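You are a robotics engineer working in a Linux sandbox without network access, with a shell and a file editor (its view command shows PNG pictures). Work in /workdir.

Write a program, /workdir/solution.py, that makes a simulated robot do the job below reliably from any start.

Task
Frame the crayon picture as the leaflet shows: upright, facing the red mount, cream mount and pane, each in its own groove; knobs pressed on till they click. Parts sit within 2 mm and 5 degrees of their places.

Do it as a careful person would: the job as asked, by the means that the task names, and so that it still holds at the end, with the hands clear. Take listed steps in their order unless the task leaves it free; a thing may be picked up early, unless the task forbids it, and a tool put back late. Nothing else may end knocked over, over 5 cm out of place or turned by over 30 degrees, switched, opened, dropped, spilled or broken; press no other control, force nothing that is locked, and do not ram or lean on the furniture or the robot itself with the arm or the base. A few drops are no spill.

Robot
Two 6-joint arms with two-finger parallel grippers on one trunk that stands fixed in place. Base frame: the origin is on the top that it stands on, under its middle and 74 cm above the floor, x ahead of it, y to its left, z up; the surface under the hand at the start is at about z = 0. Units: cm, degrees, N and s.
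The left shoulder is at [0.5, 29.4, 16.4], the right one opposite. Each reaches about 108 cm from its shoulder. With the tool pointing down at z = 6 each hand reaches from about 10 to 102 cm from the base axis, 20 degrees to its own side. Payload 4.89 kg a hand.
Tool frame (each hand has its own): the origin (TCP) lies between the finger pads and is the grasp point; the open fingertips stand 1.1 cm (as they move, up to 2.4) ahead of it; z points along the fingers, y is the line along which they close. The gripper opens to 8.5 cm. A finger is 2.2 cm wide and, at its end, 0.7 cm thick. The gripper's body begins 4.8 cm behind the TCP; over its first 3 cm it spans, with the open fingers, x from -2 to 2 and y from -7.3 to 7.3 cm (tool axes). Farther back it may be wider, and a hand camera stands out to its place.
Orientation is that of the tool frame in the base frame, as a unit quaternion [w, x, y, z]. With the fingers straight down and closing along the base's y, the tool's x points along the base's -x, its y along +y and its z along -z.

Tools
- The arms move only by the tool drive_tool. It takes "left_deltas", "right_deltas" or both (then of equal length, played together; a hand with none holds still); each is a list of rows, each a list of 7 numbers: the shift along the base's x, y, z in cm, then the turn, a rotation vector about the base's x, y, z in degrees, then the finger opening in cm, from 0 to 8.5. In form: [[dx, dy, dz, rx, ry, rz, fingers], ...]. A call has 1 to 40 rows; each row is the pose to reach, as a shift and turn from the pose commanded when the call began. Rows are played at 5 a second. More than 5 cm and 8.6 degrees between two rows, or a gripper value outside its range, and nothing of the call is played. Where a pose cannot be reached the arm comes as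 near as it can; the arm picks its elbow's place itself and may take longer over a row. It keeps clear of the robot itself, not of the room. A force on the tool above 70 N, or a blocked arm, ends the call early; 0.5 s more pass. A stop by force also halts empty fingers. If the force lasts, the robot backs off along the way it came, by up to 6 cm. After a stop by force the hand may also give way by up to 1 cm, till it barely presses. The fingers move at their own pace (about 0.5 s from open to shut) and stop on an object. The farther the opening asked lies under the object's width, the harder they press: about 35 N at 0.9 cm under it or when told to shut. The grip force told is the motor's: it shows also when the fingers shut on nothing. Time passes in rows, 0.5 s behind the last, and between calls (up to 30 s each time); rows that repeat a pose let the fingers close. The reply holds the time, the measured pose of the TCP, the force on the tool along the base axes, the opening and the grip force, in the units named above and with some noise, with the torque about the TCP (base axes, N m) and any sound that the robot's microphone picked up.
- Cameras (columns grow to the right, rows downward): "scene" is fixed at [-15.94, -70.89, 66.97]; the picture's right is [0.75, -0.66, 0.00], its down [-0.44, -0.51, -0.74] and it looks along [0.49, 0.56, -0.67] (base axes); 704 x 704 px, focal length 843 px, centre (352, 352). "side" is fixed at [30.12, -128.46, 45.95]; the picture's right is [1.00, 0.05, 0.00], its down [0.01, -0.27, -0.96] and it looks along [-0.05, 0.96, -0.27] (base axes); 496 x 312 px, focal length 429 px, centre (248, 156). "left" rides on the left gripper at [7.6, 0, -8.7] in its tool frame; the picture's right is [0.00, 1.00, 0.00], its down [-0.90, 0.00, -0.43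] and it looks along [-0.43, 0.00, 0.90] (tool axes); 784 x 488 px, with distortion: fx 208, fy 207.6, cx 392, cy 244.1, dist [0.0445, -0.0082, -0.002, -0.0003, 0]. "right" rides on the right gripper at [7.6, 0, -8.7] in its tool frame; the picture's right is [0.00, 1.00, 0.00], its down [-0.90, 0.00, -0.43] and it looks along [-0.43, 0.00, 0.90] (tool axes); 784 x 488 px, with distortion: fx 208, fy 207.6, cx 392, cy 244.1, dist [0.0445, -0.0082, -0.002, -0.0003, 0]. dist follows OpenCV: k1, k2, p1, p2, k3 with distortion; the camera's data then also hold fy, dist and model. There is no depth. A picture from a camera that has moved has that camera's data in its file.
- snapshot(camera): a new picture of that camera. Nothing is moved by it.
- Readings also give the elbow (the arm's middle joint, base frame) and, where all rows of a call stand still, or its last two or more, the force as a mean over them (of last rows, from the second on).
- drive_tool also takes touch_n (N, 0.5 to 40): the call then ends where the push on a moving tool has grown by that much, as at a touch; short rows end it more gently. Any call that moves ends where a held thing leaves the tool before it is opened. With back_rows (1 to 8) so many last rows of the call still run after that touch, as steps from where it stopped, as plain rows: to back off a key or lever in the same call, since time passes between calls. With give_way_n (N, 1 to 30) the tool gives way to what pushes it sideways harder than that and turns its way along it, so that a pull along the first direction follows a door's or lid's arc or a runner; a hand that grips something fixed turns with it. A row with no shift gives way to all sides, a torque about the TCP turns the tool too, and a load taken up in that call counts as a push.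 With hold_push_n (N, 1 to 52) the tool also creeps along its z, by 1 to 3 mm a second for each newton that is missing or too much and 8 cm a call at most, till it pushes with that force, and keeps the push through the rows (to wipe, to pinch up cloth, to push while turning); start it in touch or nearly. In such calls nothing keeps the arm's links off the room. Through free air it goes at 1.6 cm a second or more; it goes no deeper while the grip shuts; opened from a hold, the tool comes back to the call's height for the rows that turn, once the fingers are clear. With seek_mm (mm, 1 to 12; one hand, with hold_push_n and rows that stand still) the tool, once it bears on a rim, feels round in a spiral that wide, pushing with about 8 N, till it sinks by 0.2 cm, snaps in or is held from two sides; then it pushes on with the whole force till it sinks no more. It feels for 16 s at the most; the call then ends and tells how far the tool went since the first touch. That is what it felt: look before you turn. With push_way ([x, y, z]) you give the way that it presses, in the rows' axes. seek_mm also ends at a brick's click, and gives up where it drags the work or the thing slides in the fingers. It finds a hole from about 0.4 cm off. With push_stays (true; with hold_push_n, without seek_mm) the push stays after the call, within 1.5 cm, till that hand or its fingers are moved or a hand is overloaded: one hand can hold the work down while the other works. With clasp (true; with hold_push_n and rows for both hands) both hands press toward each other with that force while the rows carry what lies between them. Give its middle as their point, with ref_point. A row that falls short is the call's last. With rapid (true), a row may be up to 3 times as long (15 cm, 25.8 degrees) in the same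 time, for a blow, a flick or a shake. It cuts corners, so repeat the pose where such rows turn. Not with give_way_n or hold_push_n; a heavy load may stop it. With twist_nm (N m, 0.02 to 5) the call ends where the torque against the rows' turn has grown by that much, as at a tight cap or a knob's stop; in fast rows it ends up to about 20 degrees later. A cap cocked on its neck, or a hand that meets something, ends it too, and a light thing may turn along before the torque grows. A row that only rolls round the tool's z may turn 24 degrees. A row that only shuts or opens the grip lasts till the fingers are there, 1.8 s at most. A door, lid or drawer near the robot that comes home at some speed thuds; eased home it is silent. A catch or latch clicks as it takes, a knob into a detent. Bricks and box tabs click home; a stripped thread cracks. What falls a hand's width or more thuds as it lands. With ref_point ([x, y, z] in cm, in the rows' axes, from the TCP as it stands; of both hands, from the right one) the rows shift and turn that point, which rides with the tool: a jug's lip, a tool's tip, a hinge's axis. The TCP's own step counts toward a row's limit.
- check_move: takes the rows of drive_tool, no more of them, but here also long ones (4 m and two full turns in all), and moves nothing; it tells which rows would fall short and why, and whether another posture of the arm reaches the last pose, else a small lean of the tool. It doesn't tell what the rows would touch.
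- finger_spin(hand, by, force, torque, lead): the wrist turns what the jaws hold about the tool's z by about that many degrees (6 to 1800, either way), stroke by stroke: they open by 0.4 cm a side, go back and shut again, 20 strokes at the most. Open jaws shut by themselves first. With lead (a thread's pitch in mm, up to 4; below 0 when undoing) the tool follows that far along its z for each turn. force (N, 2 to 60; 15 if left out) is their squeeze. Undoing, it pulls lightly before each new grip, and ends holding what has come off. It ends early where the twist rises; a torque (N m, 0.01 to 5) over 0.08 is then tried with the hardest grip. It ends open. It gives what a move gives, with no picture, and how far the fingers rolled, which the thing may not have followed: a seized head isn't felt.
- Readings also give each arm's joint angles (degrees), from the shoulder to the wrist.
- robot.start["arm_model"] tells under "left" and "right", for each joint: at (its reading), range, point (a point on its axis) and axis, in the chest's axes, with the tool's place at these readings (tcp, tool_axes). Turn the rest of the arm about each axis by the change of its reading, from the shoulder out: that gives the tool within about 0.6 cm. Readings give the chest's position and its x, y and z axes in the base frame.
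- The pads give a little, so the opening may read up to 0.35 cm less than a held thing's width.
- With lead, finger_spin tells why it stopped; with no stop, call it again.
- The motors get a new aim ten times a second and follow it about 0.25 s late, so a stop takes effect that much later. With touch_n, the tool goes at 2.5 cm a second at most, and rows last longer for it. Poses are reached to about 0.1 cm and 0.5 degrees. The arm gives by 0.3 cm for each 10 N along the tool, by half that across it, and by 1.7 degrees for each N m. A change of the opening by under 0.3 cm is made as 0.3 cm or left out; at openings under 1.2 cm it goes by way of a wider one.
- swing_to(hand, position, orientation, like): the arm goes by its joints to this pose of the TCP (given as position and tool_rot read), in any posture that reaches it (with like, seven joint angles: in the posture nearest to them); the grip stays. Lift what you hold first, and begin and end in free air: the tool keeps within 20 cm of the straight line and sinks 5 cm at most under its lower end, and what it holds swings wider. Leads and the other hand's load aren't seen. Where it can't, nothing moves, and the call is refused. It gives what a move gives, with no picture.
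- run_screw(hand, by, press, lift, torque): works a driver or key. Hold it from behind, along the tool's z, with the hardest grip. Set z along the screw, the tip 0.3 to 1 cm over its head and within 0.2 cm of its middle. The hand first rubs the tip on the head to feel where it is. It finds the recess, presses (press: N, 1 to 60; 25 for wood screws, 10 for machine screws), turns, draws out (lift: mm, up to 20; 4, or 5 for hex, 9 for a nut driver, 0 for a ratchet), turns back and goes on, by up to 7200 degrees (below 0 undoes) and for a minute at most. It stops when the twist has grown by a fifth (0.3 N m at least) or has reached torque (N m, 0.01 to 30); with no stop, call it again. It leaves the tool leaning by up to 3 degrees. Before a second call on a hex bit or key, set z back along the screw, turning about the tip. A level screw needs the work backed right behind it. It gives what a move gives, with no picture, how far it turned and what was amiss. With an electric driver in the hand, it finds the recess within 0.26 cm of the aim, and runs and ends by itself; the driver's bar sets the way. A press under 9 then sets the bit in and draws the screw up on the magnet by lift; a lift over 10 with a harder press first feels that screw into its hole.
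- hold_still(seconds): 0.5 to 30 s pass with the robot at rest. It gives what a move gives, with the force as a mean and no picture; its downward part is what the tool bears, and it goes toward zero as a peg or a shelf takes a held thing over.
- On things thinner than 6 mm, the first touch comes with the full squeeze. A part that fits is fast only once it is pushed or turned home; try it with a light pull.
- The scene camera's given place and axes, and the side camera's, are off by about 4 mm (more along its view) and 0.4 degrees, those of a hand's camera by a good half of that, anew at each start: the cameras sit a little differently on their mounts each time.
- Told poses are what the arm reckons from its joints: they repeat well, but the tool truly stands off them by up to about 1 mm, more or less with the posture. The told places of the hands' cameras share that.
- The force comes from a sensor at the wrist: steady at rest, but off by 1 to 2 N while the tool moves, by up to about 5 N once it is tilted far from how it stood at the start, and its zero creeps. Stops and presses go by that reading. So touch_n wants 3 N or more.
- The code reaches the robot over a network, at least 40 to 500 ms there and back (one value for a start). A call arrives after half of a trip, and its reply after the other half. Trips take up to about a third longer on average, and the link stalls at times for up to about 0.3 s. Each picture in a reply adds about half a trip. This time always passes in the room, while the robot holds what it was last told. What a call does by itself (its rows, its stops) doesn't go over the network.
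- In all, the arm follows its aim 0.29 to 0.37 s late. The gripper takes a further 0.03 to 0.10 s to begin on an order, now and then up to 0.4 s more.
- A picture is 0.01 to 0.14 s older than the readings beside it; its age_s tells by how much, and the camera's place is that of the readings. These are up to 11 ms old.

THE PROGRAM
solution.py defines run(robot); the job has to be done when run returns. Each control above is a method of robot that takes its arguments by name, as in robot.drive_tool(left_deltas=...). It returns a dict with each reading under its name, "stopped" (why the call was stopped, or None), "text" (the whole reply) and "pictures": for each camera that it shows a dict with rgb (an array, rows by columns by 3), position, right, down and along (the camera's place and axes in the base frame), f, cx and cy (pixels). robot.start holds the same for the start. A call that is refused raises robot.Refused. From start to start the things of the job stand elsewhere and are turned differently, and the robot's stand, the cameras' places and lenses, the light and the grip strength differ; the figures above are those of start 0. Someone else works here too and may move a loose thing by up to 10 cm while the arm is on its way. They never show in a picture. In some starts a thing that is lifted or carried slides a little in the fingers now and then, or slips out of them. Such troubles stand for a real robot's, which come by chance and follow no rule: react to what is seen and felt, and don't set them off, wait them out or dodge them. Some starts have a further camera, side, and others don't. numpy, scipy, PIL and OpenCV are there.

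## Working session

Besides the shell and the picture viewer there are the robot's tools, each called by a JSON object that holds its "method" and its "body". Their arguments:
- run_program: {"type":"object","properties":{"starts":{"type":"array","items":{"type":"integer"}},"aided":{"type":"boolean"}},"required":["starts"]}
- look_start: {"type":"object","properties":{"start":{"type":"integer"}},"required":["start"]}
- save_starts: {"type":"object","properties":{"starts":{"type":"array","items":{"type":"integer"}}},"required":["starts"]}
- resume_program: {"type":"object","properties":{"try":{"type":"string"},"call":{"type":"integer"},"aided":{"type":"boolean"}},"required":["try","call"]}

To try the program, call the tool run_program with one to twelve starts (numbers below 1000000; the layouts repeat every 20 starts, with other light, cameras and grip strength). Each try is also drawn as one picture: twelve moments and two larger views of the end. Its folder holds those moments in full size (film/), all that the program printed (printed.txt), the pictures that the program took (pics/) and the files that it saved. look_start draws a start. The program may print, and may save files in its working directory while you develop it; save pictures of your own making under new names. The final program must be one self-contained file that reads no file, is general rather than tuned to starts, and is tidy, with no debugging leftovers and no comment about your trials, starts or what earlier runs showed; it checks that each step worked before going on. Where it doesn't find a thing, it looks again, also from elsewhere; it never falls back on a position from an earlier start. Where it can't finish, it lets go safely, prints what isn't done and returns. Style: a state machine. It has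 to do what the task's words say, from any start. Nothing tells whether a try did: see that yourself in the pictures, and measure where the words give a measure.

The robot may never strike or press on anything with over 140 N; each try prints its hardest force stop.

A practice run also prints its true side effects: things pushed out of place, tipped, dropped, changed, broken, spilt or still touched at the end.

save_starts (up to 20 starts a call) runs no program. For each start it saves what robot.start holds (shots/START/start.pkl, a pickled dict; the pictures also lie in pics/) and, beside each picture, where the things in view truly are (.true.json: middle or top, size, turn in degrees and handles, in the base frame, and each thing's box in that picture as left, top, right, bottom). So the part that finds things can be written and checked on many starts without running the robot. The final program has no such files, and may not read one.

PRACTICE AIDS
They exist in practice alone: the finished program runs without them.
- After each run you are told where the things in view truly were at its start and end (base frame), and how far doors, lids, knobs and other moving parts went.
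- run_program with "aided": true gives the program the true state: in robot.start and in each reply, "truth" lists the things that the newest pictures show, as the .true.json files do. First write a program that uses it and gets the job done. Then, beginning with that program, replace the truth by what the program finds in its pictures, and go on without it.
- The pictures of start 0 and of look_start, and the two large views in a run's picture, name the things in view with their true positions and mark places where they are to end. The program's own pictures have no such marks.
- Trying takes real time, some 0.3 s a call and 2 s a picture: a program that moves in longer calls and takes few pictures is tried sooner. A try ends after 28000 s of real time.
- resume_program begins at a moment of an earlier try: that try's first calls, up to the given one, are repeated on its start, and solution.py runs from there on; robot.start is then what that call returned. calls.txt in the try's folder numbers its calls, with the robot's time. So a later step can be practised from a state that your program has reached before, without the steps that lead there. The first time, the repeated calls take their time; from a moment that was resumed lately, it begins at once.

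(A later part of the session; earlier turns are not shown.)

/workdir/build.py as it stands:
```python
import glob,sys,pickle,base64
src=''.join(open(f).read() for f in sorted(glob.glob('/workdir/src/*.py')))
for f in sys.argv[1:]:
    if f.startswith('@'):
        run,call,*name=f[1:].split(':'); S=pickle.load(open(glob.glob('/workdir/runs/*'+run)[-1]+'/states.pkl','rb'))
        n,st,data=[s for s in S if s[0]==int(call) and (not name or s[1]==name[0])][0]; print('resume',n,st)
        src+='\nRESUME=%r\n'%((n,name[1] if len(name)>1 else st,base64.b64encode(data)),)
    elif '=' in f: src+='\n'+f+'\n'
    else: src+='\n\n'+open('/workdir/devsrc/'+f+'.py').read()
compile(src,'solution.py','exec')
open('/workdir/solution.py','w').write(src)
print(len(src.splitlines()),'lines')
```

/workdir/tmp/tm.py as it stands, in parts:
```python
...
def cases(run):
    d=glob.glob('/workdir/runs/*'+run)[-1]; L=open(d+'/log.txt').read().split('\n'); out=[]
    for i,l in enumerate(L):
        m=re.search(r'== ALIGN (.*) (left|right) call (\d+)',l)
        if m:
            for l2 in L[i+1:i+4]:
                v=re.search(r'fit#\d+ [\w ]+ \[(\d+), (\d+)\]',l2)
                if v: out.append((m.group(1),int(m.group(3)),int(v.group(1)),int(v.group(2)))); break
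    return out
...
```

```bash
cd /workdir && cat src/h_plan.py
```

```text
# --------------------------------------------------------------------------
# The frame, and how to take each part to it
# --------------------------------------------------------------------------

@dataclass
class Handling:
    """How one kind of part is put in. Heights count from the part's seat."""
    hover: float    # height at which it is measured and aimed
    entry: float    # height at which it enters its opening
    caught: float   # height below which it is safely in its opening
    slack: float    # height from which it may be left to sink in
    push: float     # force that takes it in
    slant: float    # how far the fingers may be from upright
    spins: tuple    # turns of the part that come to the same
    aside: float = 0.0  # how far beside its seat it is measured, so as not to hide it


POST = Handling(5.2, SOCKET_DEPTH, 0.8, 0.2, 12, 62, (0,))
SHEET = Handling(17.0, POST_TOP - SOCKET_DEPTH - 0.05, 7.0, 6.0, 4, 50, (0, 180), 3.5)
RAIL = Handling(5.2, PEG_TOP - POST_TOP, 2.1, 0.8, 12, 45, (0, 180), 4.0)
KNOB = Handling(3.8, PEG_TOP - POST_TOP - RAIL_TOP, 0.8, 0.4, 10, 22, tuple(range(0, 360, 30)))
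HANDLING = {"post": POST, "rail": RAIL, "knob": KNOB, **dict.fromkeys(SHEETS, SHEET)}

RELEASE_OPENING, SCOOP_OPENING, SLIDE_OPENING = 1.6, 3.0, 4.0
DETOUR_COST = 120


class Frame:
    """The foot with the parts that are in place, and where the next one belongs."""

    def __init__(self, foot):
        self.foot, self.parts = foot, []

    def wanted(self):
        return ORDER[len(self.parts)] if len(self.parts) < len(ORDER) else None

    def picture_spin(self):
        """The turn of the picture on the foot; before it is in, the one that faces the robot."""
        if len(self.parts) > 2:
            return 0 if self.parts[2].pose[1, 1] > 0 else 180
        return 0 if self.foot.pose[0, 1] < 0 else 180

    def seat(self, spin, index=None):
        """The pose on the foot of the next part, or of the one with that place in the order."""
        index = len(self.parts) if index is None else index
        name = ORDER[index]
        if name == "post":
            return turn(z=180 * index) @ shift(-SOCKET_X, 0, FOOT_TOP - SOCKET_DEPTH)
        first, second = (post.pose for post in self.parts[:2])
        if name == "knob":
            return flat(*carry((first, second)[index % 2], (PEG_X, 0, POST_TOP + RAIL_TOP)), spin)
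        front = np.cos(np.radians(spin if name == "picture" else self.picture_spin()))
        x, y = (PEG_X, 0) if name == "rail" else (0.4, front * GROOVES[SHEETS.index(name)])
        start, end = carry(first, (x, y, POST_TOP)), carry(second, (x, -y, POST_TOP))
        middle, yaw = (start + end) / 2, np.degrees(np.arctan2(*(end - start)[1::-1]))
        return flat(*middle[:2], middle[2] if name == "rail" else GROOVE_END, yaw + spin)

    def misfit(self, part, index=None):
        """The six-vector from the nearest of its seats to a part."""
        offs = [gap(self.foot.pose @ self.seat(spin, index) @ part.shape.centre, part.world() @ part.shape.centre)
                for spin in HANDLING[part.name].spins]
        return min(offs, key=np.linalg.norm) * (1, 1, 1, 1, 1, part.name != "knob")

    def fits(self, part, index=None):
        off = self.misfit(part, index)
        return np.linalg.norm(off[:3]) < 0.25 and np.linalg.norm(off[3:]) < 5


@dataclass
class Grasp:
    pose: np.ndarray    # the tool in the part's axes
    width: float        # of the part between the pads
    cost: float


@dataclass
class Pick:
    hand: str
    part: Thing
    grasp: Grasp
    opening: float
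    direct: bool        # whether the grasp also serves at the seat


def slant(tool):
    return 180 - tilt_of(tool)


def both_ways(*amounts):
    return sorted({sign * amount for amount in amounts for sign in (1, -1)}, key=abs)


def sheet_edges():
    """Places along a sheet's edges: their frames, with z outward, the sheet's length behind them and a cost."""
    for quarter, cost in ((0, 0), (90, 20), (180, 10), (270, 20)):
        length, half = (SHEET_TOP, SHEET_HALF) if quarter % 180 == 0 else (2 * SHEET_HALF, SHEET_TOP / 2)
        for along in both_ways(0, 0.35 * half, 0.7 * half):
            yield shift(z=SHEET_TOP / 2) @ turn(y=quarter) @ shift(along, 0, length / 2), length, cost + 9 * abs(along)


def grasps(name):
    """The ways to hold a part. A side is a frame with z toward the hand and y along the closing line."""
    shape, centre, yaws = SHAPES[name], SHAPES[name].centre, (0, 180)
    if name == "post":
        sides = [(shift(z=z) @ turn(z=yaw), width, cost + 4 * (11.6 - z))
                 for yaw, width, cost in ((0, 3.6, 0), (90, 2.0, 12)) for z in (11.6, 9, 6.5, 4, 2)]
        depths, leans = (1.0, 0.0), both_ways(*range(0, 61, 10), 75, 90, 110)
    elif name == "rail":
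        sides = [(centre @ shift(x) @ turn(x=roll) @ shift(z=rise), width, 4 * abs(x)) for x in both_ways(0, 3, 6)
                 for roll, rise, width in ((0, 0, 3.6), (90, 1.1, RAIL_TOP), (-90, 1.1, RAIL_TOP))]
        depths, leans = (1.3, 0.5, 0.1), both_ways(0, 10, 20, 35)
    elif name == "knob":
        sides, yaws = [(centre, 2.2, 0)], range(0, 360, 30)
        depths, leans = (0.72, 0.4, 0.15), both_ways(0, 10, 20, 30, *range(45, 181, 15))
    else:
        sides = [(edge @ shift(z=-1), 0.2, cost) for edge, _, cost in sheet_edges()]
        depths, leans = (2.2, 0.8), both_ways(0, 10, 20, 28, 35, 42)
    found = [Grasp(side @ hand_pose((0, 0, 0), yaw, lean) @ shift(z=depth - fingertip(width)), width,
                   cost + 15 * (depths[0] - depth) + 0.5 * abs(lean) + 4 * (lean < 0))
             for (side, width, cost), yaw, depth, lean in itertools.product(sides, yaws, depths, leans)]
    return [grasp for grasp in found if box_gap(PALM, inverse(grasp.pose), shape.bulk) > 0.3]


@dataclass
class Scoop:
    """A finger under the edge of a lying sheet, which it raises about the opposite edge."""
    hand: str
    edge: np.ndarray    # on the sheet's lower edge, x into the sheet and z out of its upper face
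    length: float
    roll: float
    dip: float          # of the fingers into the sheet's plane
    reach: float        # of the finger under the sheet

    def hinged(self, angle):
        return self.edge @ about(shift(self.length), turn(y=angle))

    def tool(self, angle, dip, reach, play=0.0):
        finger = shift(reach - fingertip(SCOOP_OPENING), 0, SCOOP_OPENING / 2 - play) @ turn(y=90) @ turn(z=self.roll)
        return self.hinged(angle) @ turn(y=dip) @ finger

    def entry(self, back=0.0):
        return self.tool(0, self.dip, self.reach - back, 0.2)

    def arc(self, steps):
        """The angles of the sheet and the tool's poses till the sheet stands steep, in line with the fingers."""
        last = max(70 + np.degrees(np.arcsin(self.edge[2, 0])), self.dip)
        return [(angle, self.tool(angle, self.dip * (1 - angle / last), self.reach))
                for angle in np.linspace(0, last, steps + 1)[1:]]


def far_cost(hand, pose):
    return 1.5 * np.clip(-SIDE[hand] * pose[1, 3], 0, 30)


class Planner:
    """Chooses moves that keep the hands clear of everything they are not meant to touch."""

    def __init__(self, rig, frame):
        self.rig, self.frame, self.tried = rig, frame, []
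        self.roots = {OTHER[hand]: rig.posture(hand, parkings(hand)[0]).root[:8] for hand in HANDS}

    def spare(self, hand, tools, opening, part, margin=ROOM_MARGIN, load=None):
        """The least room at some tool poses, capped, and below 0 if one of them will not do."""
        rig, least = self.rig, 1.5
        for tool in tools:
            if rig.room(place_spheres(tool, pad_spheres(opening)), part) < 0.04:
                return -1.0
            least = min(least, rig.clearance(hand, tool, opening, self.roots[hand], load, part, margin))
            if least < 0 or abs(rig.posture(hand, tool).roll) > 165:
                return -1.0
        return least

    def strain(self, hand, tool, room):
        return 6 * (1.5 - room) + abs(self.rig.posture(hand, tool).roll) / 60

    def release_height(self, tool, width, part):
        """How near its seat the hand can take a part and still open, or None if not near enough."""
        opening = width + RELEASE_OPENING
        spheres = np.vstack([pad_spheres(width), pad_spheres(opening), hand_spheres(opening) + (0, 0, 0, ROOM_MARGIN)])
        heights = np.arange(0, HANDLING[part.name].slack + 0.01, 0.2)

        def clear(height):
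            return self.rig.room(place_spheres(shift(z=height) @ tool, spheres), part) > 0.05

        return next(filter(clear, heights)) if clear(heights[-1]) else None

    def fitting(self, hand, part, grasp):
        """The cost and spin of the best way to put a part in with a grasp, or None."""
        handling, frame, options = HANDLING[part.name], self.frame, []
        for spin in handling.spins if slant(grasp.pose) < handling.slant else ():
            tool = frame.foot.pose @ frame.seat(spin) @ grasp.pose
            height = self.release_height(tool, grasp.width, part)
            if height is not None:
                room = self.spare(hand, [shift(z=h) @ tool for h in (height, handling.hover)],
                                  grasp.width + RELEASE_OPENING, part)
                if room >= 0:
                    unusual = part.name in SHEETS and spin != frame.picture_spin()
                    options.append((self.strain(hand, tool, room) + 2 * height + 12 * unusual, spin))
        return min(options, default=None)

    def staleness(self, tool):
        """A cost for a pose like those from which the part has been tried in vain."""
        return 40 * sum(within(pose, tool, 2.0, 25) for pose in self.tried)

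    def liftable(self, hand, tool, grasp, part, margin):
        load = place_spheres(inverse(grasp.pose), part.shape.spheres())
        return self.spare(hand, [shift(z=rise) @ tool for rise in (3, 7)], grasp.width, part, margin, load) >= 0

    def shuts_freely(self, tool, width, opening, part):
        """Whether the fingers have play beside the part, and meet nothing else as they shut."""
        pads = np.vstack([pad_spheres(between) for between in np.arange(opening + 0.7, width, -1.0)])
        return self.rig.room(place_spheres(tool, np.vstack([pads, pad_spheres(width)])), part) > 0.04

    def pick(self, parts, margin):
        """The best way to take one of the parts as it stands or lies, or None."""
        options, best, least = [], None, np.inf
        for part, grasp in itertools.product(parts, grasps(parts[0].name)):
            tool = part.world() @ grasp.pose
            if slant(tool) < 58 + 3 * tool[2, 3]:
                cost = grasp.cost + 0.5 * slant(tool) + 30 * abs(tool[2, 1])
                options += [(cost + far_cost(hand, tool), hand, part, grasp, tool) for hand in HANDS]
        for cost, hand, part, grasp, tool in sorted(options, key=lambda option: option[0]):
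            if cost > least:
                break
            for play, cramp in ((2.4, 0), (1.1, 10), (0.6, 30)):
                opening = grasp.width + play
                room = self.spare(hand, [tool @ shift(z=-back) for back in (0, 1.5, 3, 6)], opening, part, margin)
                if room >= 0 and self.shuts_freely(tool, grasp.width, opening, part):
                    if not self.liftable(hand, tool, grasp, part, margin):
                        break
                    fitting = self.fitting(hand, part, grasp)
                    cost += cramp + self.strain(hand, tool, room) + self.staleness(tool)
                    cost += fitting[0] if fitting else DETOUR_COST + 0.7 * slant(grasp.pose)
                    if cost < least:
                        best, least = Pick(hand, part, grasp, opening, bool(fitting)), cost
                    break
        return best

    def sweeps_clear(self, part, poses):
        """Whether a part can go through the poses, and into nothing deeper than at the first of them."""
        bulk = part.shape.bulk[0]
        for other in [(thing.world(), extent) for thing in self.rig.things if thing is not part
                      for extent in thing.shape.bulk]:
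            allowed = max(overlap((poses[0], bulk), other), 0) + 0.12
            if any(overlap((pose, bulk), other) > allowed for pose in poses[:0:-1]):
                return False
        return True

    def scoop(self, part, pose, reaches):
        """The best way to get a finger by one of the reaches under a sheet that lies at a pose, or None."""
        options = []
        for (place, length, cost), pitch in itertools.product(sheet_edges(), (40, 48, 58)):
            place = pose @ place
            inward, up = -place[:3, 2], place[:3, 1] * np.sign(place[2, 1])
            edge = rigid(place[:3, 3] - 0.1 * up, np.c_[inward, np.cross(up, inward), up])
            dip = max(pitch + np.degrees(np.arcsin(inward[2])), 0)
            for reach in reaches if dip < 60 and inward[2] > -0.8 and abs(edge[2, 1]) < 0.4 else ():
                probe = Scoop("left", edge, length, 90, dip, reach)
                if self.rig.room(place_spheres(probe.entry(), pad_spheres(SCOOP_OPENING)), part) > 0.15:
                    options += [(cost + dip - 25 * reach + far_cost(hand, edge),
                                 Scoop(hand, edge, length, roll, dip, reach)) for hand in HANDS for roll in (90, -90)]
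                    break
        for _, scoop in sorted(options, key=lambda option: option[0]):
            angles, tools = zip(*scoop.arc(5))
            tools = [scoop.entry(back) for back in (0, 2, 4)] + list(tools)
            raised = [scoop.hinged(angle) @ inverse(scoop.edge) @ pose for angle in (0,) + angles]
            if self.spare(scoop.hand, tools, SCOOP_OPENING, part, 0.2) >= 0 and self.sweeps_clear(part, raised):
                return scoop
        return None

    def presses(self, part):
        """Clear ways, best first, to set both fingertips on a flat sheet's rim: a hand, its pose and two spots."""
        options, leans = [], both_ways(0, 20, 35)
        for (place, _, cost), yaw, lean, hand in itertools.product(sheet_edges(), (90, -90), leans, HANDS):
            rim = part.world() @ place @ shift(z=-0.5)
            press = hand_pose(rim[:3, 3] + 0.1 * UP, yaw_of(rim) + yaw, lean)
            press = press @ shift(1.1 * np.sign(lean), 0, -fingertip(SLIDE_OPENING))
            spots = carry(rim, grid(both_ways(SLIDE_OPENING / 2 + 0.4), 0, 0))
            if self.spare(hand, [press, shift(z=4) @ press], SLIDE_OPENING, part) >= 0:
                options.append((cost / 3 + abs(lean) + far_cost(hand, press), hand, press, spots))
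        return [option[1:] for option in sorted(options, key=lambda option: option[0])]

    def slide(self, part):
        """The hand, its pose on a flat sheet and the shortest shift that lets a finger under, or None."""
        pose, centre = part.world(), carry(part.world() @ part.shape.centre, (0, 0, 0))

        def borne(point, inset):
            sphere = np.array([[*point[:2], centre[2] - 0.5, 0]])
            return all(self.rig.room(sphere + (x, y, 0, 0), part) < 0 for x, y, _ in grid(*[(-inset, inset)] * 2, 0))

        presses = self.presses(part) if abs(pose[2, 1]) > 0.995 and borne(centre, 0) else []
        for distance, bearing in itertools.product(np.arange(1.5, 20, 1.5), range(0, 360, 15)) if presses else ():
            way = carry(turn(z=yaw_of(pose) + bearing), (distance, 0, 0))
            moves = [shift(*way * share) for share in np.linspace(0, 1, int(distance / 2) + 2)]
            if (borne(centre + way, 1.5) and self.sweeps_clear(part, [move @ pose for move in moves])
                    and all(self.scoop(part, shift(*way * share) @ pose, [1.2]) for share in (1, 1 - 0.5 / distance))):
                for hand, press, spots in presses:
                    if (all(borne(spot, 0.3) for spot in np.vstack([spots, spots + way]))
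                            and self.spare(hand, [move @ press for move in moves], SLIDE_OPENING, part) >= 0):
                        return hand, press, way
        return None

    def meetings(self, hand, part):
        """Poses in the air at which the other hand can take a sheet, each with a grasp that serves at the seat."""
        rig, taker, chance, options = self.rig, OTHER[hand], np.random.default_rng(7), []
        fit = [grasp for grasp in grasps(part.name) if grasp.cost < 26 and self.fitting(taker, part, grasp)]
        for axes in Rotation.random(6000 if fit else 0, chance).as_matrix():
            pose = rigid(chance.uniform((28, -18, 24), (52, 18, 42)), axes) @ inverse(part.shape.centre)
            grasp = fit[chance.integers(len(fit))]
            slants = slant(pose @ inverse(part.pose)), slant(pose @ grasp.pose)
            if max(slants) < 100:
                options.append((sum(slants) + 3 * grasp.cost, pose @ inverse(part.pose), pose @ grasp.pose, grasp))
        load = place_spheres(part.pose, part.shape.spheres())
        for _, giving, taking, grasp in sorted(options, key=lambda option: option[0]):
            givers = [rig.posture(hand, giving @ shift(z=-back), 2.6) for back in (0, 5)]
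            others = np.vstack([np.vstack([giver.spheres, giver.pads]) for giver in givers])
            if (all(giver.reached and abs(giver.roll) < 160 for giver in givers)
                    and abs(rig.posture(taker, taking).roll) < 160
                    and all(rig.clearance(taker, taking @ shift(z=-back), 2.6, others) > 0.3 for back in (0, 9))
                    and all(rig.clearance(hand, giving @ shift(z=-back), 2.6, load=load) > 0.5 for back in (0, 5))):
                yield giving, grasp

    def restings(self, hand, part, width):
        """Tool poses that set a held part on a free piece of the table: a sheet flat, the rest upright."""
        tool = hand_pose((0, 0, 0), 0)
        top = tool @ part.pose @ turn(x=90 * (part.name in SHEETS))
        axis = np.cross(top[:3, 2], UP)
        axis = axis / np.linalg.norm(axis) if np.linalg.norm(axis) > 0.01 else tool[:3, 1]
        tilt, spheres = tilt_of(top), place_spheres(part.pose, part.shape.spheres())
        places = grid(np.arange(14, 56, 3), np.arange(-51, 52, 3), 4.6)
        places = [place for place in places if self.rig.room(np.array([[*place, 4.5]])) > 0]
        places.sort(key=lambda place: np.linalg.norm(place[:2] - (36, 16 * SIDE[hand])))
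        for left in (0, 90) if part.name == "post" else range(0, 181, 15):
            for place, yaw in itertools.product(places[:60] if abs(tilt - left) < 58 else (), range(0, 360, 45)):
                pose = turn(z=yaw) @ turn(*axis * (tilt - left)) @ tool
                corners = carry(pose @ part.pose, part.shape.corners)
                pose = shift(*(place - corners.mean(0))[:2], -corners[:, 2].min()) @ pose
                around = place_spheres(pose, spheres) * (1, 1, 0, 0) + (0, 0, 4.6, 4.5)
                tools = [pose, pose @ shift(z=-4)]
                if self.rig.room(around) > 0 and self.spare(hand, tools, width + 1.0, part, 0.5) >= 0:
                    yield pose
```

```bash
cd /workdir && cat src/f_rig.py; cat devsrc/drop.py
```

```text
# --------------------------------------------------------------------------
# Moving and looking
# --------------------------------------------------------------------------

ROOM_MARGIN, LOAD_MARGIN, OWN_MARGIN, ARM_MARGIN = 1.2, 0.5, 4.3, 4.0
FARTHEST_X = 68.0
DOWN = turn(y=180)
PARKING = ((46, 33, 40), (52, 38, 42), (54, 46, 44), (44, 52, 42), (40, 28, 46), (30, 62, 42), (40, 34, 56))


def split_pose(pose):
    """A tool pose as x, y, z, the two parts of its swing from straight down, and its yaw."""
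    axis = np.cross(-UP, pose[:3, 2])
    swing = axis[:2] / max(np.linalg.norm(axis), 1e-9) * np.degrees(np.arccos(np.clip(-pose[2, 2], -1, 1)))
    return np.r_[pose[:3, 3], swing, yaw_of(turn(*-swing) @ pose @ inverse(DOWN))]


def join_pose(values):
    return rigid(values[:3]) @ turn(*values[3:5]) @ turn(z=values[5]) @ DOWN


def strides(waypoints, shift_step, turn_step):
    """Tool poses along a chain of split poses, easing in and out of each leg."""
    poses = []
    for start, end in zip(waypoints, waypoints[1:]):
        size = max(np.linalg.norm((end - start)[:3]) / shift_step,
                   (np.linalg.norm((end - start)[3:5]) + abs(end[5] - start[5])) / turn_step)
        if size > 1e-3:
            speeds = np.r_[0.5, np.ones(int(size)), 0.5]
            poses += [join_pose(start + (end - start) * t) for t in np.cumsum(speeds) / speeds.sum()]
    return poses


def shortest_chain(nodes, passable):
    """The shortest chain of split poses from the first to the second with only passable legs, or None."""
    legs = nodes[:, None] - nodes[None]
    efforts, passed = np.linalg.norm(legs[..., :3], axis=-1) + np.linalg.norm(legs[..., 3:], axis=-1) / 6 + 3, set()
    for _ in range(150):
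        previous, chain = csgraph.dijkstra(efforts, indices=0, return_predecessors=True)[1], [1]
        while chain[0] > 0:
            chain.insert(0, previous[chain[0]])
        if chain[0] < 0:
            break
        for leg in zip(chain, chain[1:]):
            if leg not in passed and not passable(nodes[list(leg)]):
                efforts[leg] = np.inf
                break
            passed.add(leg)
        else:
            return nodes[chain]
    return None


def parkings(hand):
    return [hand_pose((x, SIDE[hand] * y, z), 0) for x, y, z in PARKING]


def with_sag(load, pads):
    """A load's spheres with a margin, and again as far down as it may slide between the pads."""
    sag = np.clip((load[:, 2] + load[:, 3]).max() - pads[:, 2].min(), 0, 3)
    return np.vstack([load + (0, 0, -depth, LOAD_MARGIN) for depth in (0, sag)])


class Rig:
    """The robot with its latest readings, and what is known of the things around it."""

    def __init__(self, robot):
        self.robot, self.reading, self.things, self.clicks = robot, robot.start, [], 0
        self.mounts = {hand: Mount() for hand in HANDS}
        self.grips = {hand: min(self.opening(hand), 8.5) for hand in HANDS}
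        self.shoulders = {hand: np.add(robot.start["arm_model"][hand]["point"][0], robot.start["chest position"])
                          for hand in HANDS}

    # Readings

    def tool(self, hand):
        w, x, y, z = self.reading[hand + "_tool_rot"]
        return rigid(self.reading[hand + "_position"], Rotation.from_quat([x, y, z, w]).as_matrix())

    def tools(self):
        return {hand: self.tool(hand) for hand in HANDS}

    def opening(self, hand):
        return self.reading[hand + "_grip_width"]

    def load(self, hand):
        return next((thing for thing in self.things if thing.parent == hand), None)

    def look(self, hand):
        picture = self.robot.snapshot(camera=hand)["pictures"][hand]
        axes = Rotation.from_matrix(np.c_[picture["right"], picture["down"], picture["along"]]).as_matrix()
        tools = self.tools()
        tools[hand][:3, :3] = axes @ CAMERA_MOUNT[:3, :3].T
        return View(picture, hand, tools, {h: self.opening(h) for h in HANDS}, self.mounts[hand])

    # Plain moves

    def rows(self, hand, poses, start):
        return [[float(v) for v in (*(pose[:3, 3] - start[:3, 3]), *rotvec(pose[:3, :3] @ start[:3, :3].T),
                                    self.grips[hand])] for pose in poses]

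    def drive(self, hand, poses, grip=None, **options):
        """Play the poses; returns why the robot stopped early, or None."""
        if grip is not None:
            self.grips[hand] = grip
        poses, start = list(poses) + [poses[-1]], self.tool(hand)
        while poses:
            turned = [np.linalg.norm(gap(start, pose)[3:]) > 160 for pose in poses[:40]]
            count = turned.index(True) if any(turned) else len(turned)
            self.reading = self.robot.drive_tool(**{hand + "_deltas": self.rows(hand, poses[:count], start)}, **options)
            self.clicks += bool(re.search(r"heard:.*(snap|click)", self.reading["text"]))
            if self.reading["stopped"]:
                return self.reading["stopped"]
            poses, start = poses[count:], poses[count - 1]
        return None

    def straight(self, hand, goal, step=1.5, **options):
        """Go in a straight line, step cm a row."""
        start, end = split_pose(self.tool(hand)), split_pose(goal)
        end[5] = start[5] + wrap(end[5] - start[5])
        return self.drive(hand, strides([start, end], step, 4) or [goal], **options)

    def settle(self, hand, goal, point=(0, 0, 0)):
        """Take out the little by which a move misses its goal, at a point given in the tool frame."""
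        for roll_limit in (0.3, 0.3) + (0.5,) * 5:
            tool = self.tool(hand)
            miss = carry(goal, point) - carry(tool, point)
            if np.any(np.abs(gap(tool, goal)[3:]) > (0.5, 0.5, roll_limit)):
                self.straight(hand, goal)
            elif np.abs(miss * (1, 1, 0.4)).max() > 0.05:
                self.drive(hand, [shift(*0.7 * miss) @ tool])
            else:
                break

    def lower(self, hand, depth, step, force):
        """Go straight down, step cm a row; True if a touch of that force ended the move."""
        count = int(np.ceil(max(depth, 0.01) / step))
        poses = [shift(z=-depth * (row + 1) / count) @ self.tool(hand) for row in range(count)]
        return self.drive(hand, poses, touch_n=force) is not None

    def lift(self, hand, height, step=1.0, **options):
        return self.straight(hand, shift(z=height) @ self.tool(hand), step, **options)

    def back_off(self, hand, distance, **options):
        return self.straight(hand, self.tool(hand) @ shift(z=-distance), 1.0, **options)

    def resting_force(self, hand):
        self.reading = self.robot.hold_still(seconds=0.6)
        return np.array(self.reading[hand + "_ft_force"])

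    def set_grip(self, hand, opening):
        self.drive(hand, [self.tool(hand)] * 3, opening)

    # Moves that keep clear of things

    def posture(self, hand, tool=None, opening=None):
        return Posture(self.shoulders[hand], self.tool(hand) if tool is None else tool,
                       self.opening(hand) if opening is None else opening)

    def others(self, hand, tool=None):
        """Spheres over the other arm and what it holds, as it stands or with its tool at a pose."""
        other, load = OTHER[hand], self.load(OTHER[hand])
        tool = self.tool(other) if tool is None else tool
        posture = self.posture(other, tool)
        held = [place_spheres(tool @ load.pose, load.shape.spheres())] if load else []
        return np.vstack([posture.spheres, posture.pads] + held)

    def room(self, spheres, but=None):
        """How far the spheres are from the table and from all things that no hand holds."""
        gaps = [box_gap(spheres, thing.world(), thing.shape.bulk) for thing in self.things
                if thing is not but and thing.parent not in HANDS]
        return min(gaps + [(spheres[:, 2] - spheres[:, 3]).min()])

    def clearance(self, hand, tool, opening, others=None, load=None, working_on=None, margin=ROOM_MARGIN):
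        """The room to spare (cm) with the tool at a pose; load is spheres in the tool frame.

        The hand may touch the thing that it is working on, and its pads are then left out.
        """
        posture = self.posture(hand, tool, opening)
        if not posture.reached:
            return -99.0
        links = np.vstack([posture.root[4:], posture.middle]) + (0, 0, 0, margin)
        end = (posture.end if working_on else np.vstack([posture.end, posture.pads])) + (0, 0, 0, margin)
        body = np.vstack([posture.spheres, posture.pads])
        spare = [posture.own_gap() - OWN_MARGIN, FARTHEST_X - (body[:, 0] + body[:, 3]).max()]
        if load is not None:
            load = place_spheres(tool, load)
            spare.append(sphere_gap(load, posture.root) - 2.0)
            body = np.vstack([body, load])
            end = end if working_on else np.vstack([end, with_sag(load, posture.pads)])
        spare.append(sphere_gap(body, TRUNK))
        if others is not None:
            spare.append(sphere_gap(body, others) - ARM_MARGIN)
        if working_on and working_on.parent not in HANDS:
            spare.append(box_gap(links, working_on.world(), working_on.shape.bulk))
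        return min(spare + [self.room(np.vstack([links, end]), working_on)])

    def route(self, hand, goal, opening=None, other_tool=None):
        """A chain of split poses that leads the hand clear of everything to goal, or None."""
        opening = max(self.opening(hand), opening or 0)
        others, thing = self.others(hand, other_tool), self.load(hand)
        load = place_spheres(thing.pose, thing.shape.spheres()) if thing else None
        start, end = split_pose(self.tool(hand)), split_pose(goal)
        first, last = self.posture(hand), self.posture(hand, goal)
        sweep = SIDE[hand] * (last.heading - first.heading) - (last.roll - first.roll)
        end[5] = start[5] + sweep + wrap(end[5] - start[5] - sweep)

        def spare(pose):
            return self.clearance(hand, pose, opening, others, load)

        ends = [(pose, max(spare(pose), -5.0)) for pose in (self.tool(hand), goal)]
        if ends[1][1] < -0.6:
            return None

        def free(pose):
            """Straight above a tight end, the way may be as tight as there."""
            aside = [np.linalg.norm((pose - at)[:2, 3]) + np.linalg.norm(gap(at, pose)[3:]) / 8 for at, _ in ends]
            return spare(pose) >= min(0.0, *(room + 0.5 * away for (_, room), away in zip(ends, aside))) - 0.1

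        def passable(leg):
            poses = strides(leg, 1.5, 6)
            return all(free(pose) for first in (2, 0, 4, 1, 3) for pose in poses[first::5])

        chance, nodes = np.random.default_rng(1), [start, end]
        risen = [np.r_[at[:2], max(start[2], end[2]) + rise, at[3:]]
                 for at in (start, end) for rise in (0, 2, 5, 8, 13, 19, 26)]
        loose = chance.normal(np.linspace(start, end, 70) + (0, 0, 7, 0, 0, 0), (10, 10, 7, 6, 6, 15))
        for more in ([], risen, loose):
            nodes += [node for node in more if free(join_pose(node))]
            if (chain := shortest_chain(np.array(nodes), passable)) is not None:
                return chain
        return None

    def travel(self, hand, goal, grip=None):
        """Go to a pose through free air; False if there is no clear way."""
        chain = self.route(hand, goal, grip)
        if chain is None:
            return False
        pace = (2.5, 6.0) if self.load(hand) else (4.0, 8.0)
        stopped = self.drive(hand, strides(chain, *pace) or [goal], grip)
        off = gap(self.tool(hand), goal)
        if stopped or np.linalg.norm(off[:3]) > 0.6 or np.linalg.norm(off[3:]) > 2:
            raise Trouble(f"the {hand} arm did not arrive ({stopped or 'it fell short'})")
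        return True

    def travel_to_any(self, hand, goals, grip=None):
        return any(self.travel(hand, goal, grip) for goal in goals)

    def reach(self, hand, goals, grip=None):
        """Go to the first pose with a clear way, if need be after the other hand has made room; returns its index."""
        for index, goal in enumerate(goals):
            if self.travel(hand, goal, grip):
                return index
            for aside in parkings(OTHER[hand]):
                if self.route(hand, goal, grip, aside) is not None and self.travel(OTHER[hand], aside):
                    if self.travel(hand, goal, grip):
                        return index
        raise Trouble(f"the {hand} arm has no clear way")

    def park(self, hand, keep_off=()):
        """Take a hand out of the way, and off the other arm's postures that are to come."""
        if self.step_aside(hand, keep_off):
            return
        if self.load(OTHER[hand]) or not (self.step_aside(OTHER[hand]) and self.step_aside(hand, keep_off)):
            raise Trouble(f"the {hand} arm has no clear way aside")

    def step_aside(self, hand, keep_off=()):
        others = np.vstack([self.others(hand)] + [posture.spheres for posture in keep_off])
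        poses = [pose for pose in parkings(hand) if self.clearance(hand, pose, 8.5) > 0]
        poses.sort(key=lambda pose: -min(sphere_gap(self.posture(hand, pose).spheres, others), 9))
        return self.travel_to_any(hand, poses)

    def vantages(self, hand, points, facings, distance, keep_off=None):
        """Clear poses, best first, whose camera sees all the points from about one of the facings."""
        chance, count, centre = np.random.default_rng(2), 12000, np.mean(points, axis=0)
        facings = np.array(facings, float) / np.linalg.norm(facings, axis=1, keepdims=True)
        wanted = facings[chance.integers(len(facings), size=count)]
        ways = wanted + chance.normal(0, 1, (count, 3)) * chance.uniform(0.05, 0.5, (count, 1))
        ways /= np.linalg.norm(ways, axis=1, keepdims=True)
        ranges = distance * chance.uniform(0.9, 1.5, count)
        swings = chance.normal(0, 1, (count, 3)) * (1, 1, 0) * chance.uniform(0, 30, (count, 1))
        yaws = chance.uniform(-180, 180, (count, 1)) * UP
        axes = (Rotation.from_rotvec(swings, degrees=True) * Rotation.from_rotvec(yaws, degrees=True)).as_matrix()
        axes = axes @ DOWN[:3, :3]
        eyes = centre + ways * ranges[:, None]
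        seen = (np.array(points)[None] - eyes[:, None]) @ (axes @ CAMERA_MOUNT[:3, :3])
        across, down = (seen[..., i] / np.maximum(seen[..., 2], 1e-6) for i in (0, 1))
        fits = np.all((np.abs(across) < 1.2) & (down > -0.95) & (down < 0.08), axis=1)
        cost = (np.degrees(np.arccos(np.clip(np.sum(ways * wanted, 1), -1, 1))) + 40 * ranges / distance
                + 0.3 * np.linalg.norm(swings, axis=1) + 10 * np.abs(across).max(1))
        others = self.others(hand) if keep_off is None else keep_off
        order = np.flatnonzero(fits)[np.argsort(cost[fits])]
        poses = (rigid(eyes[index] - axes[index] @ CAMERA_MOUNT[:3, 3], axes[index]) for index in order[:1500])
        return itertools.islice((pose for pose in poses if abs(self.posture(hand, pose).roll) < 150
                                 and self.clearance(hand, pose, self.opening(hand), others) > 1.5), 8)
DROP_PARTS=()   # indices of parts to drop once, at a random fraction of the carry
_drive0=Rig.drive; _CARRYING=[False]; _DROPPED=set(); FRACTION=None
_carry0=Job.carry
def _carry(self):
    _CARRYING[0]=True
    try: return _carry0(self)
    finally: _CARRYING[0]=False
Job.carry=_carry
def _dropping(self,hand,poses,grip=None,**o):
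    j=_JOB[0]; k=len(j.frame.parts) if j.frame else -1
    if _CARRYING[0] and k in DROP_PARTS and k not in _DROPPED and self.load(hand) and len(poses)>6:
        _DROPPED.add(k)
        f=FRACTION or np.random.default_rng(int(abs(j.frame.foot.pose[0,3])*1000)+k).uniform(0,1)
        d=np.r_[0,np.cumsum([np.linalg.norm((a-b)[:2,3])+0.25 for a,b in zip(poses,poses[1:])])]
        n=int(np.clip(np.searchsorted(d,f*d[-1]),2,len(poses)-1))
        if n>30: _drive0(self,hand,poses[:n-8]); poses=poses[n-8:]; n=8
        rows=self.rows(hand,poses[:n+2],self.tool(hand))
        for r in rows[n-1:]: r[6]=j.width+1.5
        self.reading=self.robot.drive_tool(**{hand+'_deltas':rows})
        _log('  INDUCED DROP',j.part.name,'%.2f'%f,(poses[n-1]@j.part.pose)[:3,3])
        return 'dropped'
    return _drive0(self,hand,poses,grip,**o)
Rig.drive=_dropping
```

View /workdir/start0/pics/000_scene.png

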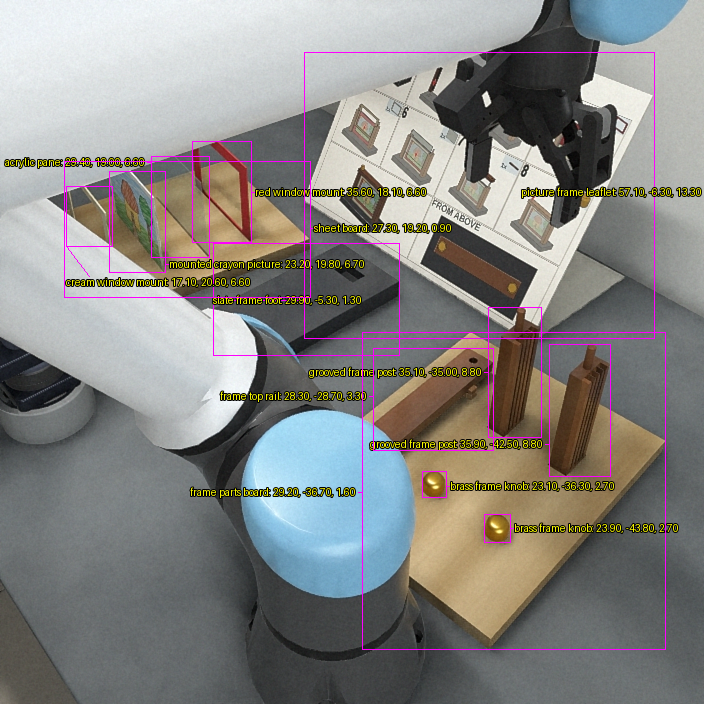

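View /workdir/start0/pics/000_side.png

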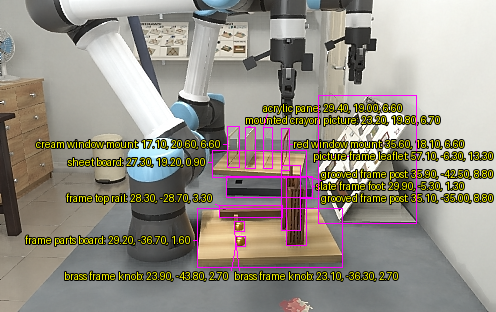

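```bash
cd /workdir && grep -l "PRY" runs/*/log.txt 2>/dev/null | head; grep -il "def pry" runs/*/solution.py tmp/*.py src_v1/* tmp/src_*/* 2>/dev/null | head; for d in runs/*; do [ -f $d/log.txt ] && grep -HE "FOUND (picture|red|cream|pane)" $d/log.txt | sed 's/  */ /g; s/\[ /[/g; s/runs\///; s/\/log.txt//' | cut -c1-150; done
```

```text
026_start43: 660.7 FOUND cream mount [34.77 0.23 9.18] z axis [0.06 -0. 1. ] y axis [1. -0.03 -0.06] [([34.4, 0.0, 8.7], -92.0, 0)]
026_start43: 928.4 FOUND cream mount [33.82 -0.14 10.33] z axis [0.07 -0.01 1. ] y axis [1. -0.02 -0.07] [([35.0, -0.3, 10.0], 89.0, 0)]
026_start43:1053.9 FOUND cream mount [34.78 0.29 9.41] z axis [0.14 -0.01 0.99] y axis [0.99 -0.02 -0.14] [([35.0, -0.3, 10.0], 89.0, 0)]
026_start43:1191.0 FOUND cream mount [34.5 -1.02 10.26] z axis [-0.15 0. 0.99] y axis [-0.99 0.02 -0.15] [([35.0, -0.3, 10.0], 89.0, 0)]
026_start43:1374.3 FOUND cream mount [38.62 0.96 -3.84] z axis [0.43 -0.04 0.9 ] y axis [-0.9 0.03 0.43] [([35.0, -0.3, 10.0], 89.0, 0)]
026_start43:1529.8 FOUND cream mount [72.23 51.17 0.91] z axis [-0.5 0.07 0.86] y axis [0.87 0. 0.5 ] [([35.0, -0.3, 10.0], 89.0, 0)]
026_start43:1659.5 FOUND cream mount [33.94 0.7 10.55] z axis [0.09 0. 1. ] y axis [1. -0.02 -0.09] [([35.0, -0.3, 10.0], 89.0, 0)]
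026_start43:1808.2 FOUND cream mount [35.5 0.11 10.75] z axis [-0.08 0. 1. ] y axis [1. -0.02 0.08] [([35.0, -0.3, 10.0], 89.0, 0)]
026_start43:1989.7 FOUND cream mount [34.14 0.57 10.34] z axis [0.11 -0.01 0.99] y axis [0.99 -0.02 -0.12] [([35.0, -0.3, 10.0], 89.0, 0)]
026_start43:2261.8 FOUND cream mount [33.93 -0.36 10.3 ] z axis [0.09 -0. 1. ] y axis [1. -0.03 -0.09] [([33.4, -0.4, 10.0], -92.0, 0)]
026_start43:2395.7 FOUND cream mount [33.73 -0.1 9.32] z axis [-0.01 -0. 1. ] y axis [-1. 0.03 -0.01] [([33.4, -0.4, 10.0], -92.0, 0)]
027_start107: 521.5 FOUND cream mount [21.14 38.14 6.52] z axis [0.03 0.01 1. ] y axis [-0.98 -0.19 0.03] [([21.1, 38.2, 6.6], -80.0, 3)]
027_start107: 656.7 FOUND cream mount [21.13 38.11 6.52] z axis [0.06 0.01 1. ] y axis [-0.98 -0.18 0.06] [([21.1, 38.2, 6.6], -80.0, 3)]
027_start107: 785.7 FOUND cream mount [21.16 38.19 6.36] z axis [0.06 0.01 1. ] y axis [-0.98 -0.18 0.06] [([21.1, 38.2, 6.6], -80.0, 3)]
027_start107: 912.9 FOUND cream mount [21.08 38.17 6.39] z axis [0.05 0.01 1. ] y axis [0.98 0.18 -0.05] [([21.1, 38.2, 6.6], -80.0, 3)]
027_start48: 431.1 FOUND cream mount [19.18 38.76 6.35] z axis [0.06 -0.01 1. ] y axis [1. -0.08 -0.06] [([19.2, 38.7, 6.6], -95.0, 3)]
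027_start48: 552.1 FOUND cream mount [19.19 38.76 6.51] z axis [0.06 -0. 1. ] y axis [1. -0.08 -0.06] [([19.2, 38.7, 6.6], -95.0, 3)]
027_start48: 675.6 FOUND cream mount [19.18 38.79 6.46] z axis [0.06 -0.01 1. ] y axis [1. -0.08 -0.06] [([19.2, 38.7, 6.6], -95.0, 3)]
027_start48: 786.2 FOUND cream mount [19.2 38.77 6.44] z axis [0.06 -0. 1. ] y axis [1. -0.08 -0.06] [([19.2, 38.7, 6.6], -95.0, 3)]
038_start201: 307.1 FOUND picture [29.12 8.18 5.06] z axis [0.25 0.51 -0.82] y axis [-0.36 -0.74 -0.57] [([29.1, 8.2, 5.0], -26.0, 35)]
038_start201: 530.0 FOUND red mount [39.38 26.73 6.8 ] z axis [-0.55 -0.08 0.83] y axis [-0.82 -0.13 -0.56] [([39.5, 26.7, 6.8], -81.0, 34)]
038_start201: 654.7 FOUND red mount [40.1 26.82 6.79] z axis [-0.54 -0.08 0.84] y axis [-0.82 -0.14 -0.55] [([40.1, 26.8, 6.8], -81.0, 33)]
038_start201: 770.0 FOUND red mount [41.18 26.8 6.78] z axis [-0.54 -0.1 0.84] y axis [0.82 0.15 0.55] [([41.2, 26.8, 6.8], -80.0, 34)]
038_start201: 901.4 FOUND red mount [45.22 27.09 1.94] z axis [-0.98 -0.2 0.01] y axis [0.01 -0. 1. ] [([45.2, 27.1, 1.9], -79.0, 90)]
038_start201:1014.3 FOUND red mount [45.17 26.98 1.89] z axis [-0.98 -0.2 0.01] y axis [-0.01 -0. -1. ] [([45.2, 27.0, 1.9], -79.0, 90)]
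038_start201:1151.5 FOUND red mount [45.14 26.96 1.86] z axis [-0.98 -0.19 0. ] y axis [0. 0. 1.] [([45.1, 26.9, 1.9], -79.0, 90)]
038_start201:1270.2 FOUND red mount [45.14 26.91 1.95] z axis [-0.98 -0.2 0.01] y axis [0.01 0. 1. ] [([45.1, 26.9, 1.9], -79.0, 90)]
038_start206: 360.2 FOUND picture [36.07 26.03 7.33] z axis [0.49 0.23 0.84] y axis [-0.8 -0.27 0.54] [([36.1, 26.0, 7.3], -69.0, 33)]
038_start206: 573.5 FOUND red mount [40.3 41.7 6.51] z axis [-0.03 -0.01 1. ] y axis [-0.96 -0.28 -0.04] [([40.3, 41.6, 6.7], -74.0, 2)]
038_start206: 762.7 FOUND cream mount [41.26 22.62 2.17] z axis [-0.09 -0.99 0.07] y axis [0.2 0.05 0.98] [([41.3, 22.6, 2.2], -6.0, 94)]
038_start206:1027.0 FOUND pane [35.22 22.06 8.34] z axis [-0.13 0.02 0.99] y axis [0.93 0.35 0.11] [([35.2, 22.1, 8.3], -70.0, 7)]
038_start206:1215.2 FOUND pane [38.47 4.62 8.7 ] z axis [0.05 0.02 1. ] y axis [-0.93 -0.38 0.05] [([38.3, 4.2, 8.7], 112.0, 0)]
038_start206:1305.0 FOUND pane [38.75 4.11 8.19] z axis [0.02 0. 1. ] y axis [-0.93 -0.38 0.02] [([38.3, 4.2, 8.7], 112.0, 0)]
038_start206:1523.3 FOUND pane [39.59 3.02 -0.13] z axis [-0.9 -0.36 0.26] y axis [-0.24 -0.1 -0.97] [([38.3, 4.2, 8.7], 112.0, 0)]
038_start206:1649.8 FOUND pane [38.7 4.7 7.94] z axis [-0.05 -0.01 1. ] y axis [0.93 0.37 0.05] [([38.3, 4.2, 8.7], 112.0, 0)]
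038_start213: 332.2 FOUND picture [35.23 44.52 7.04] z axis [0.53 0.03 0.85] y axis [-0.85 -0.06 0.53] [([35.3, 44.5, 7.0], -86.0, 32)]
038_start213: 428.5 FOUND picture [35.26 44.48 7.07] z axis [0.53 0.04 0.85] y axis [-0.85 -0.06 0.53] [([35.3, 44.5, 7.0], -86.0, 32)]
038_start213: 635.0 FOUND picture [35.26 44.52 6.93] z axis [0.54 0.04 0.84] y axis [-0.84 -0.06 0.54] [([35.3, 44.5, 7.0], -86.0, 32)]
038_start213: 928.0 FOUND picture [35.29 44.46 7.11] z axis [0.53 0.04 0.84] y axis [-0.84 -0.06 0.54] [([35.3, 44.5, 7.0], -86.0, 32)]
039_start305: 325.4 FOUND picture [30.59 33.83 6.73] z axis [0.04 -0. 1. ] y axis [-0.99 0.14 0.04] []
039_start305: 540.8 FOUND red mount [42.94 32.16 6.49] z axis [0.05 -0.01 1. ] y axis [-0.99 0.14 0.05] []
039_start305: 801.5 FOUND pane [36.71 32.97 6.36] z axis [0.05 -0.01 1. ] y axis [-0.99 0.14 0.05] []
046_start303: 674.4 FOUND cream mount [26.95 29.53 1.89] z axis [0.94 -0.33 0. ] y axis [-0. 0. 1.] []
046_start303: 816.9 FOUND cream mount [26.89 29.52 1.9 ] z axis [0.94 -0.33 0.01] y axis [-0.01 0. 1. ] []
046_start303: 958.2 FOUND cream mount [26.94 29.57 1.87] z axis [0.94 -0.33 0.01] y axis [-0.01 0. 1. ] []
046_start303:1084.2 FOUND cream mount [26.94 29.54 1.87] z axis [0.94 -0.33 0. ] y axis [-0. 0. 1.] []
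046_start303:1226.2 FOUND cream mount [26.89 29.56 1.89] z axis [0.94 -0.33 0.01] y axis [-0.01 0. 1. ] []
046_start303:1390.6 FOUND cream mount [26.96 29.52 1.91] z axis [0.94 -0.33 0. ] y axis [0. 0. -1.] []
046_start303:1523.0 FOUND cream mount [26.9 29.54 1.88] z axis [0.94 -0.33 0.01] y axis [-0.01 0. 1. ] []
046_start303:1662.1 FOUND cream mount [26.91 29.55 1.92] z axis [0.94 -0.33 0.01] y axis [0.01 -0. -1. ] []
046_start303:1808.9 FOUND cream mount [26.95 29.52 1.89] z axis [0.94 -0.33 0. ] y axis [-0. 0. 1.] []
046_start303:1925.6 FOUND cream mount [26.9 29.53 1.9 ] z axis [0.94 -0.33 0.01] y axis [0.01 -0. -1. ] []
046_start303:2063.4 FOUND cream mount [26.93 29.51 1.9 ] z axis [0.94 -0.33 0. ] y axis [0. 0. -1.] []
046_start303:2196.5 FOUND cream mount [26.91 29.55 1.89] z axis [0.94 -0.33 0.01] y axis [-0.01 0. 1. ] []
046_start303:2323.5 FOUND cream mount [26.95 29.53 1.9 ] z axis [0.94 -0.33 0.01] y axis [0. -0. -1.] []
047_start303: 802.3 FOUND cream mount [26.2 28.73 1.88] z axis [0.95 -0.32 0. ] y axis [-0. -0. 1.] []
047_start303: 942.9 FOUND cream mount [26.5 29.58 1.88] z axis [0.94 -0.33 0.01] y axis [0.01 -0. -1. ] []
047_start303:1059.5 FOUND cream mount [26.18 28.49 1.89] z axis [0.94 -0.33 0.01] y axis [-0.01 0. 1. ] []
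```

```bash
cd /workdir && python3 build.py log && awk 'length>120' src/*.py | head
```

```text
2642 lines
```

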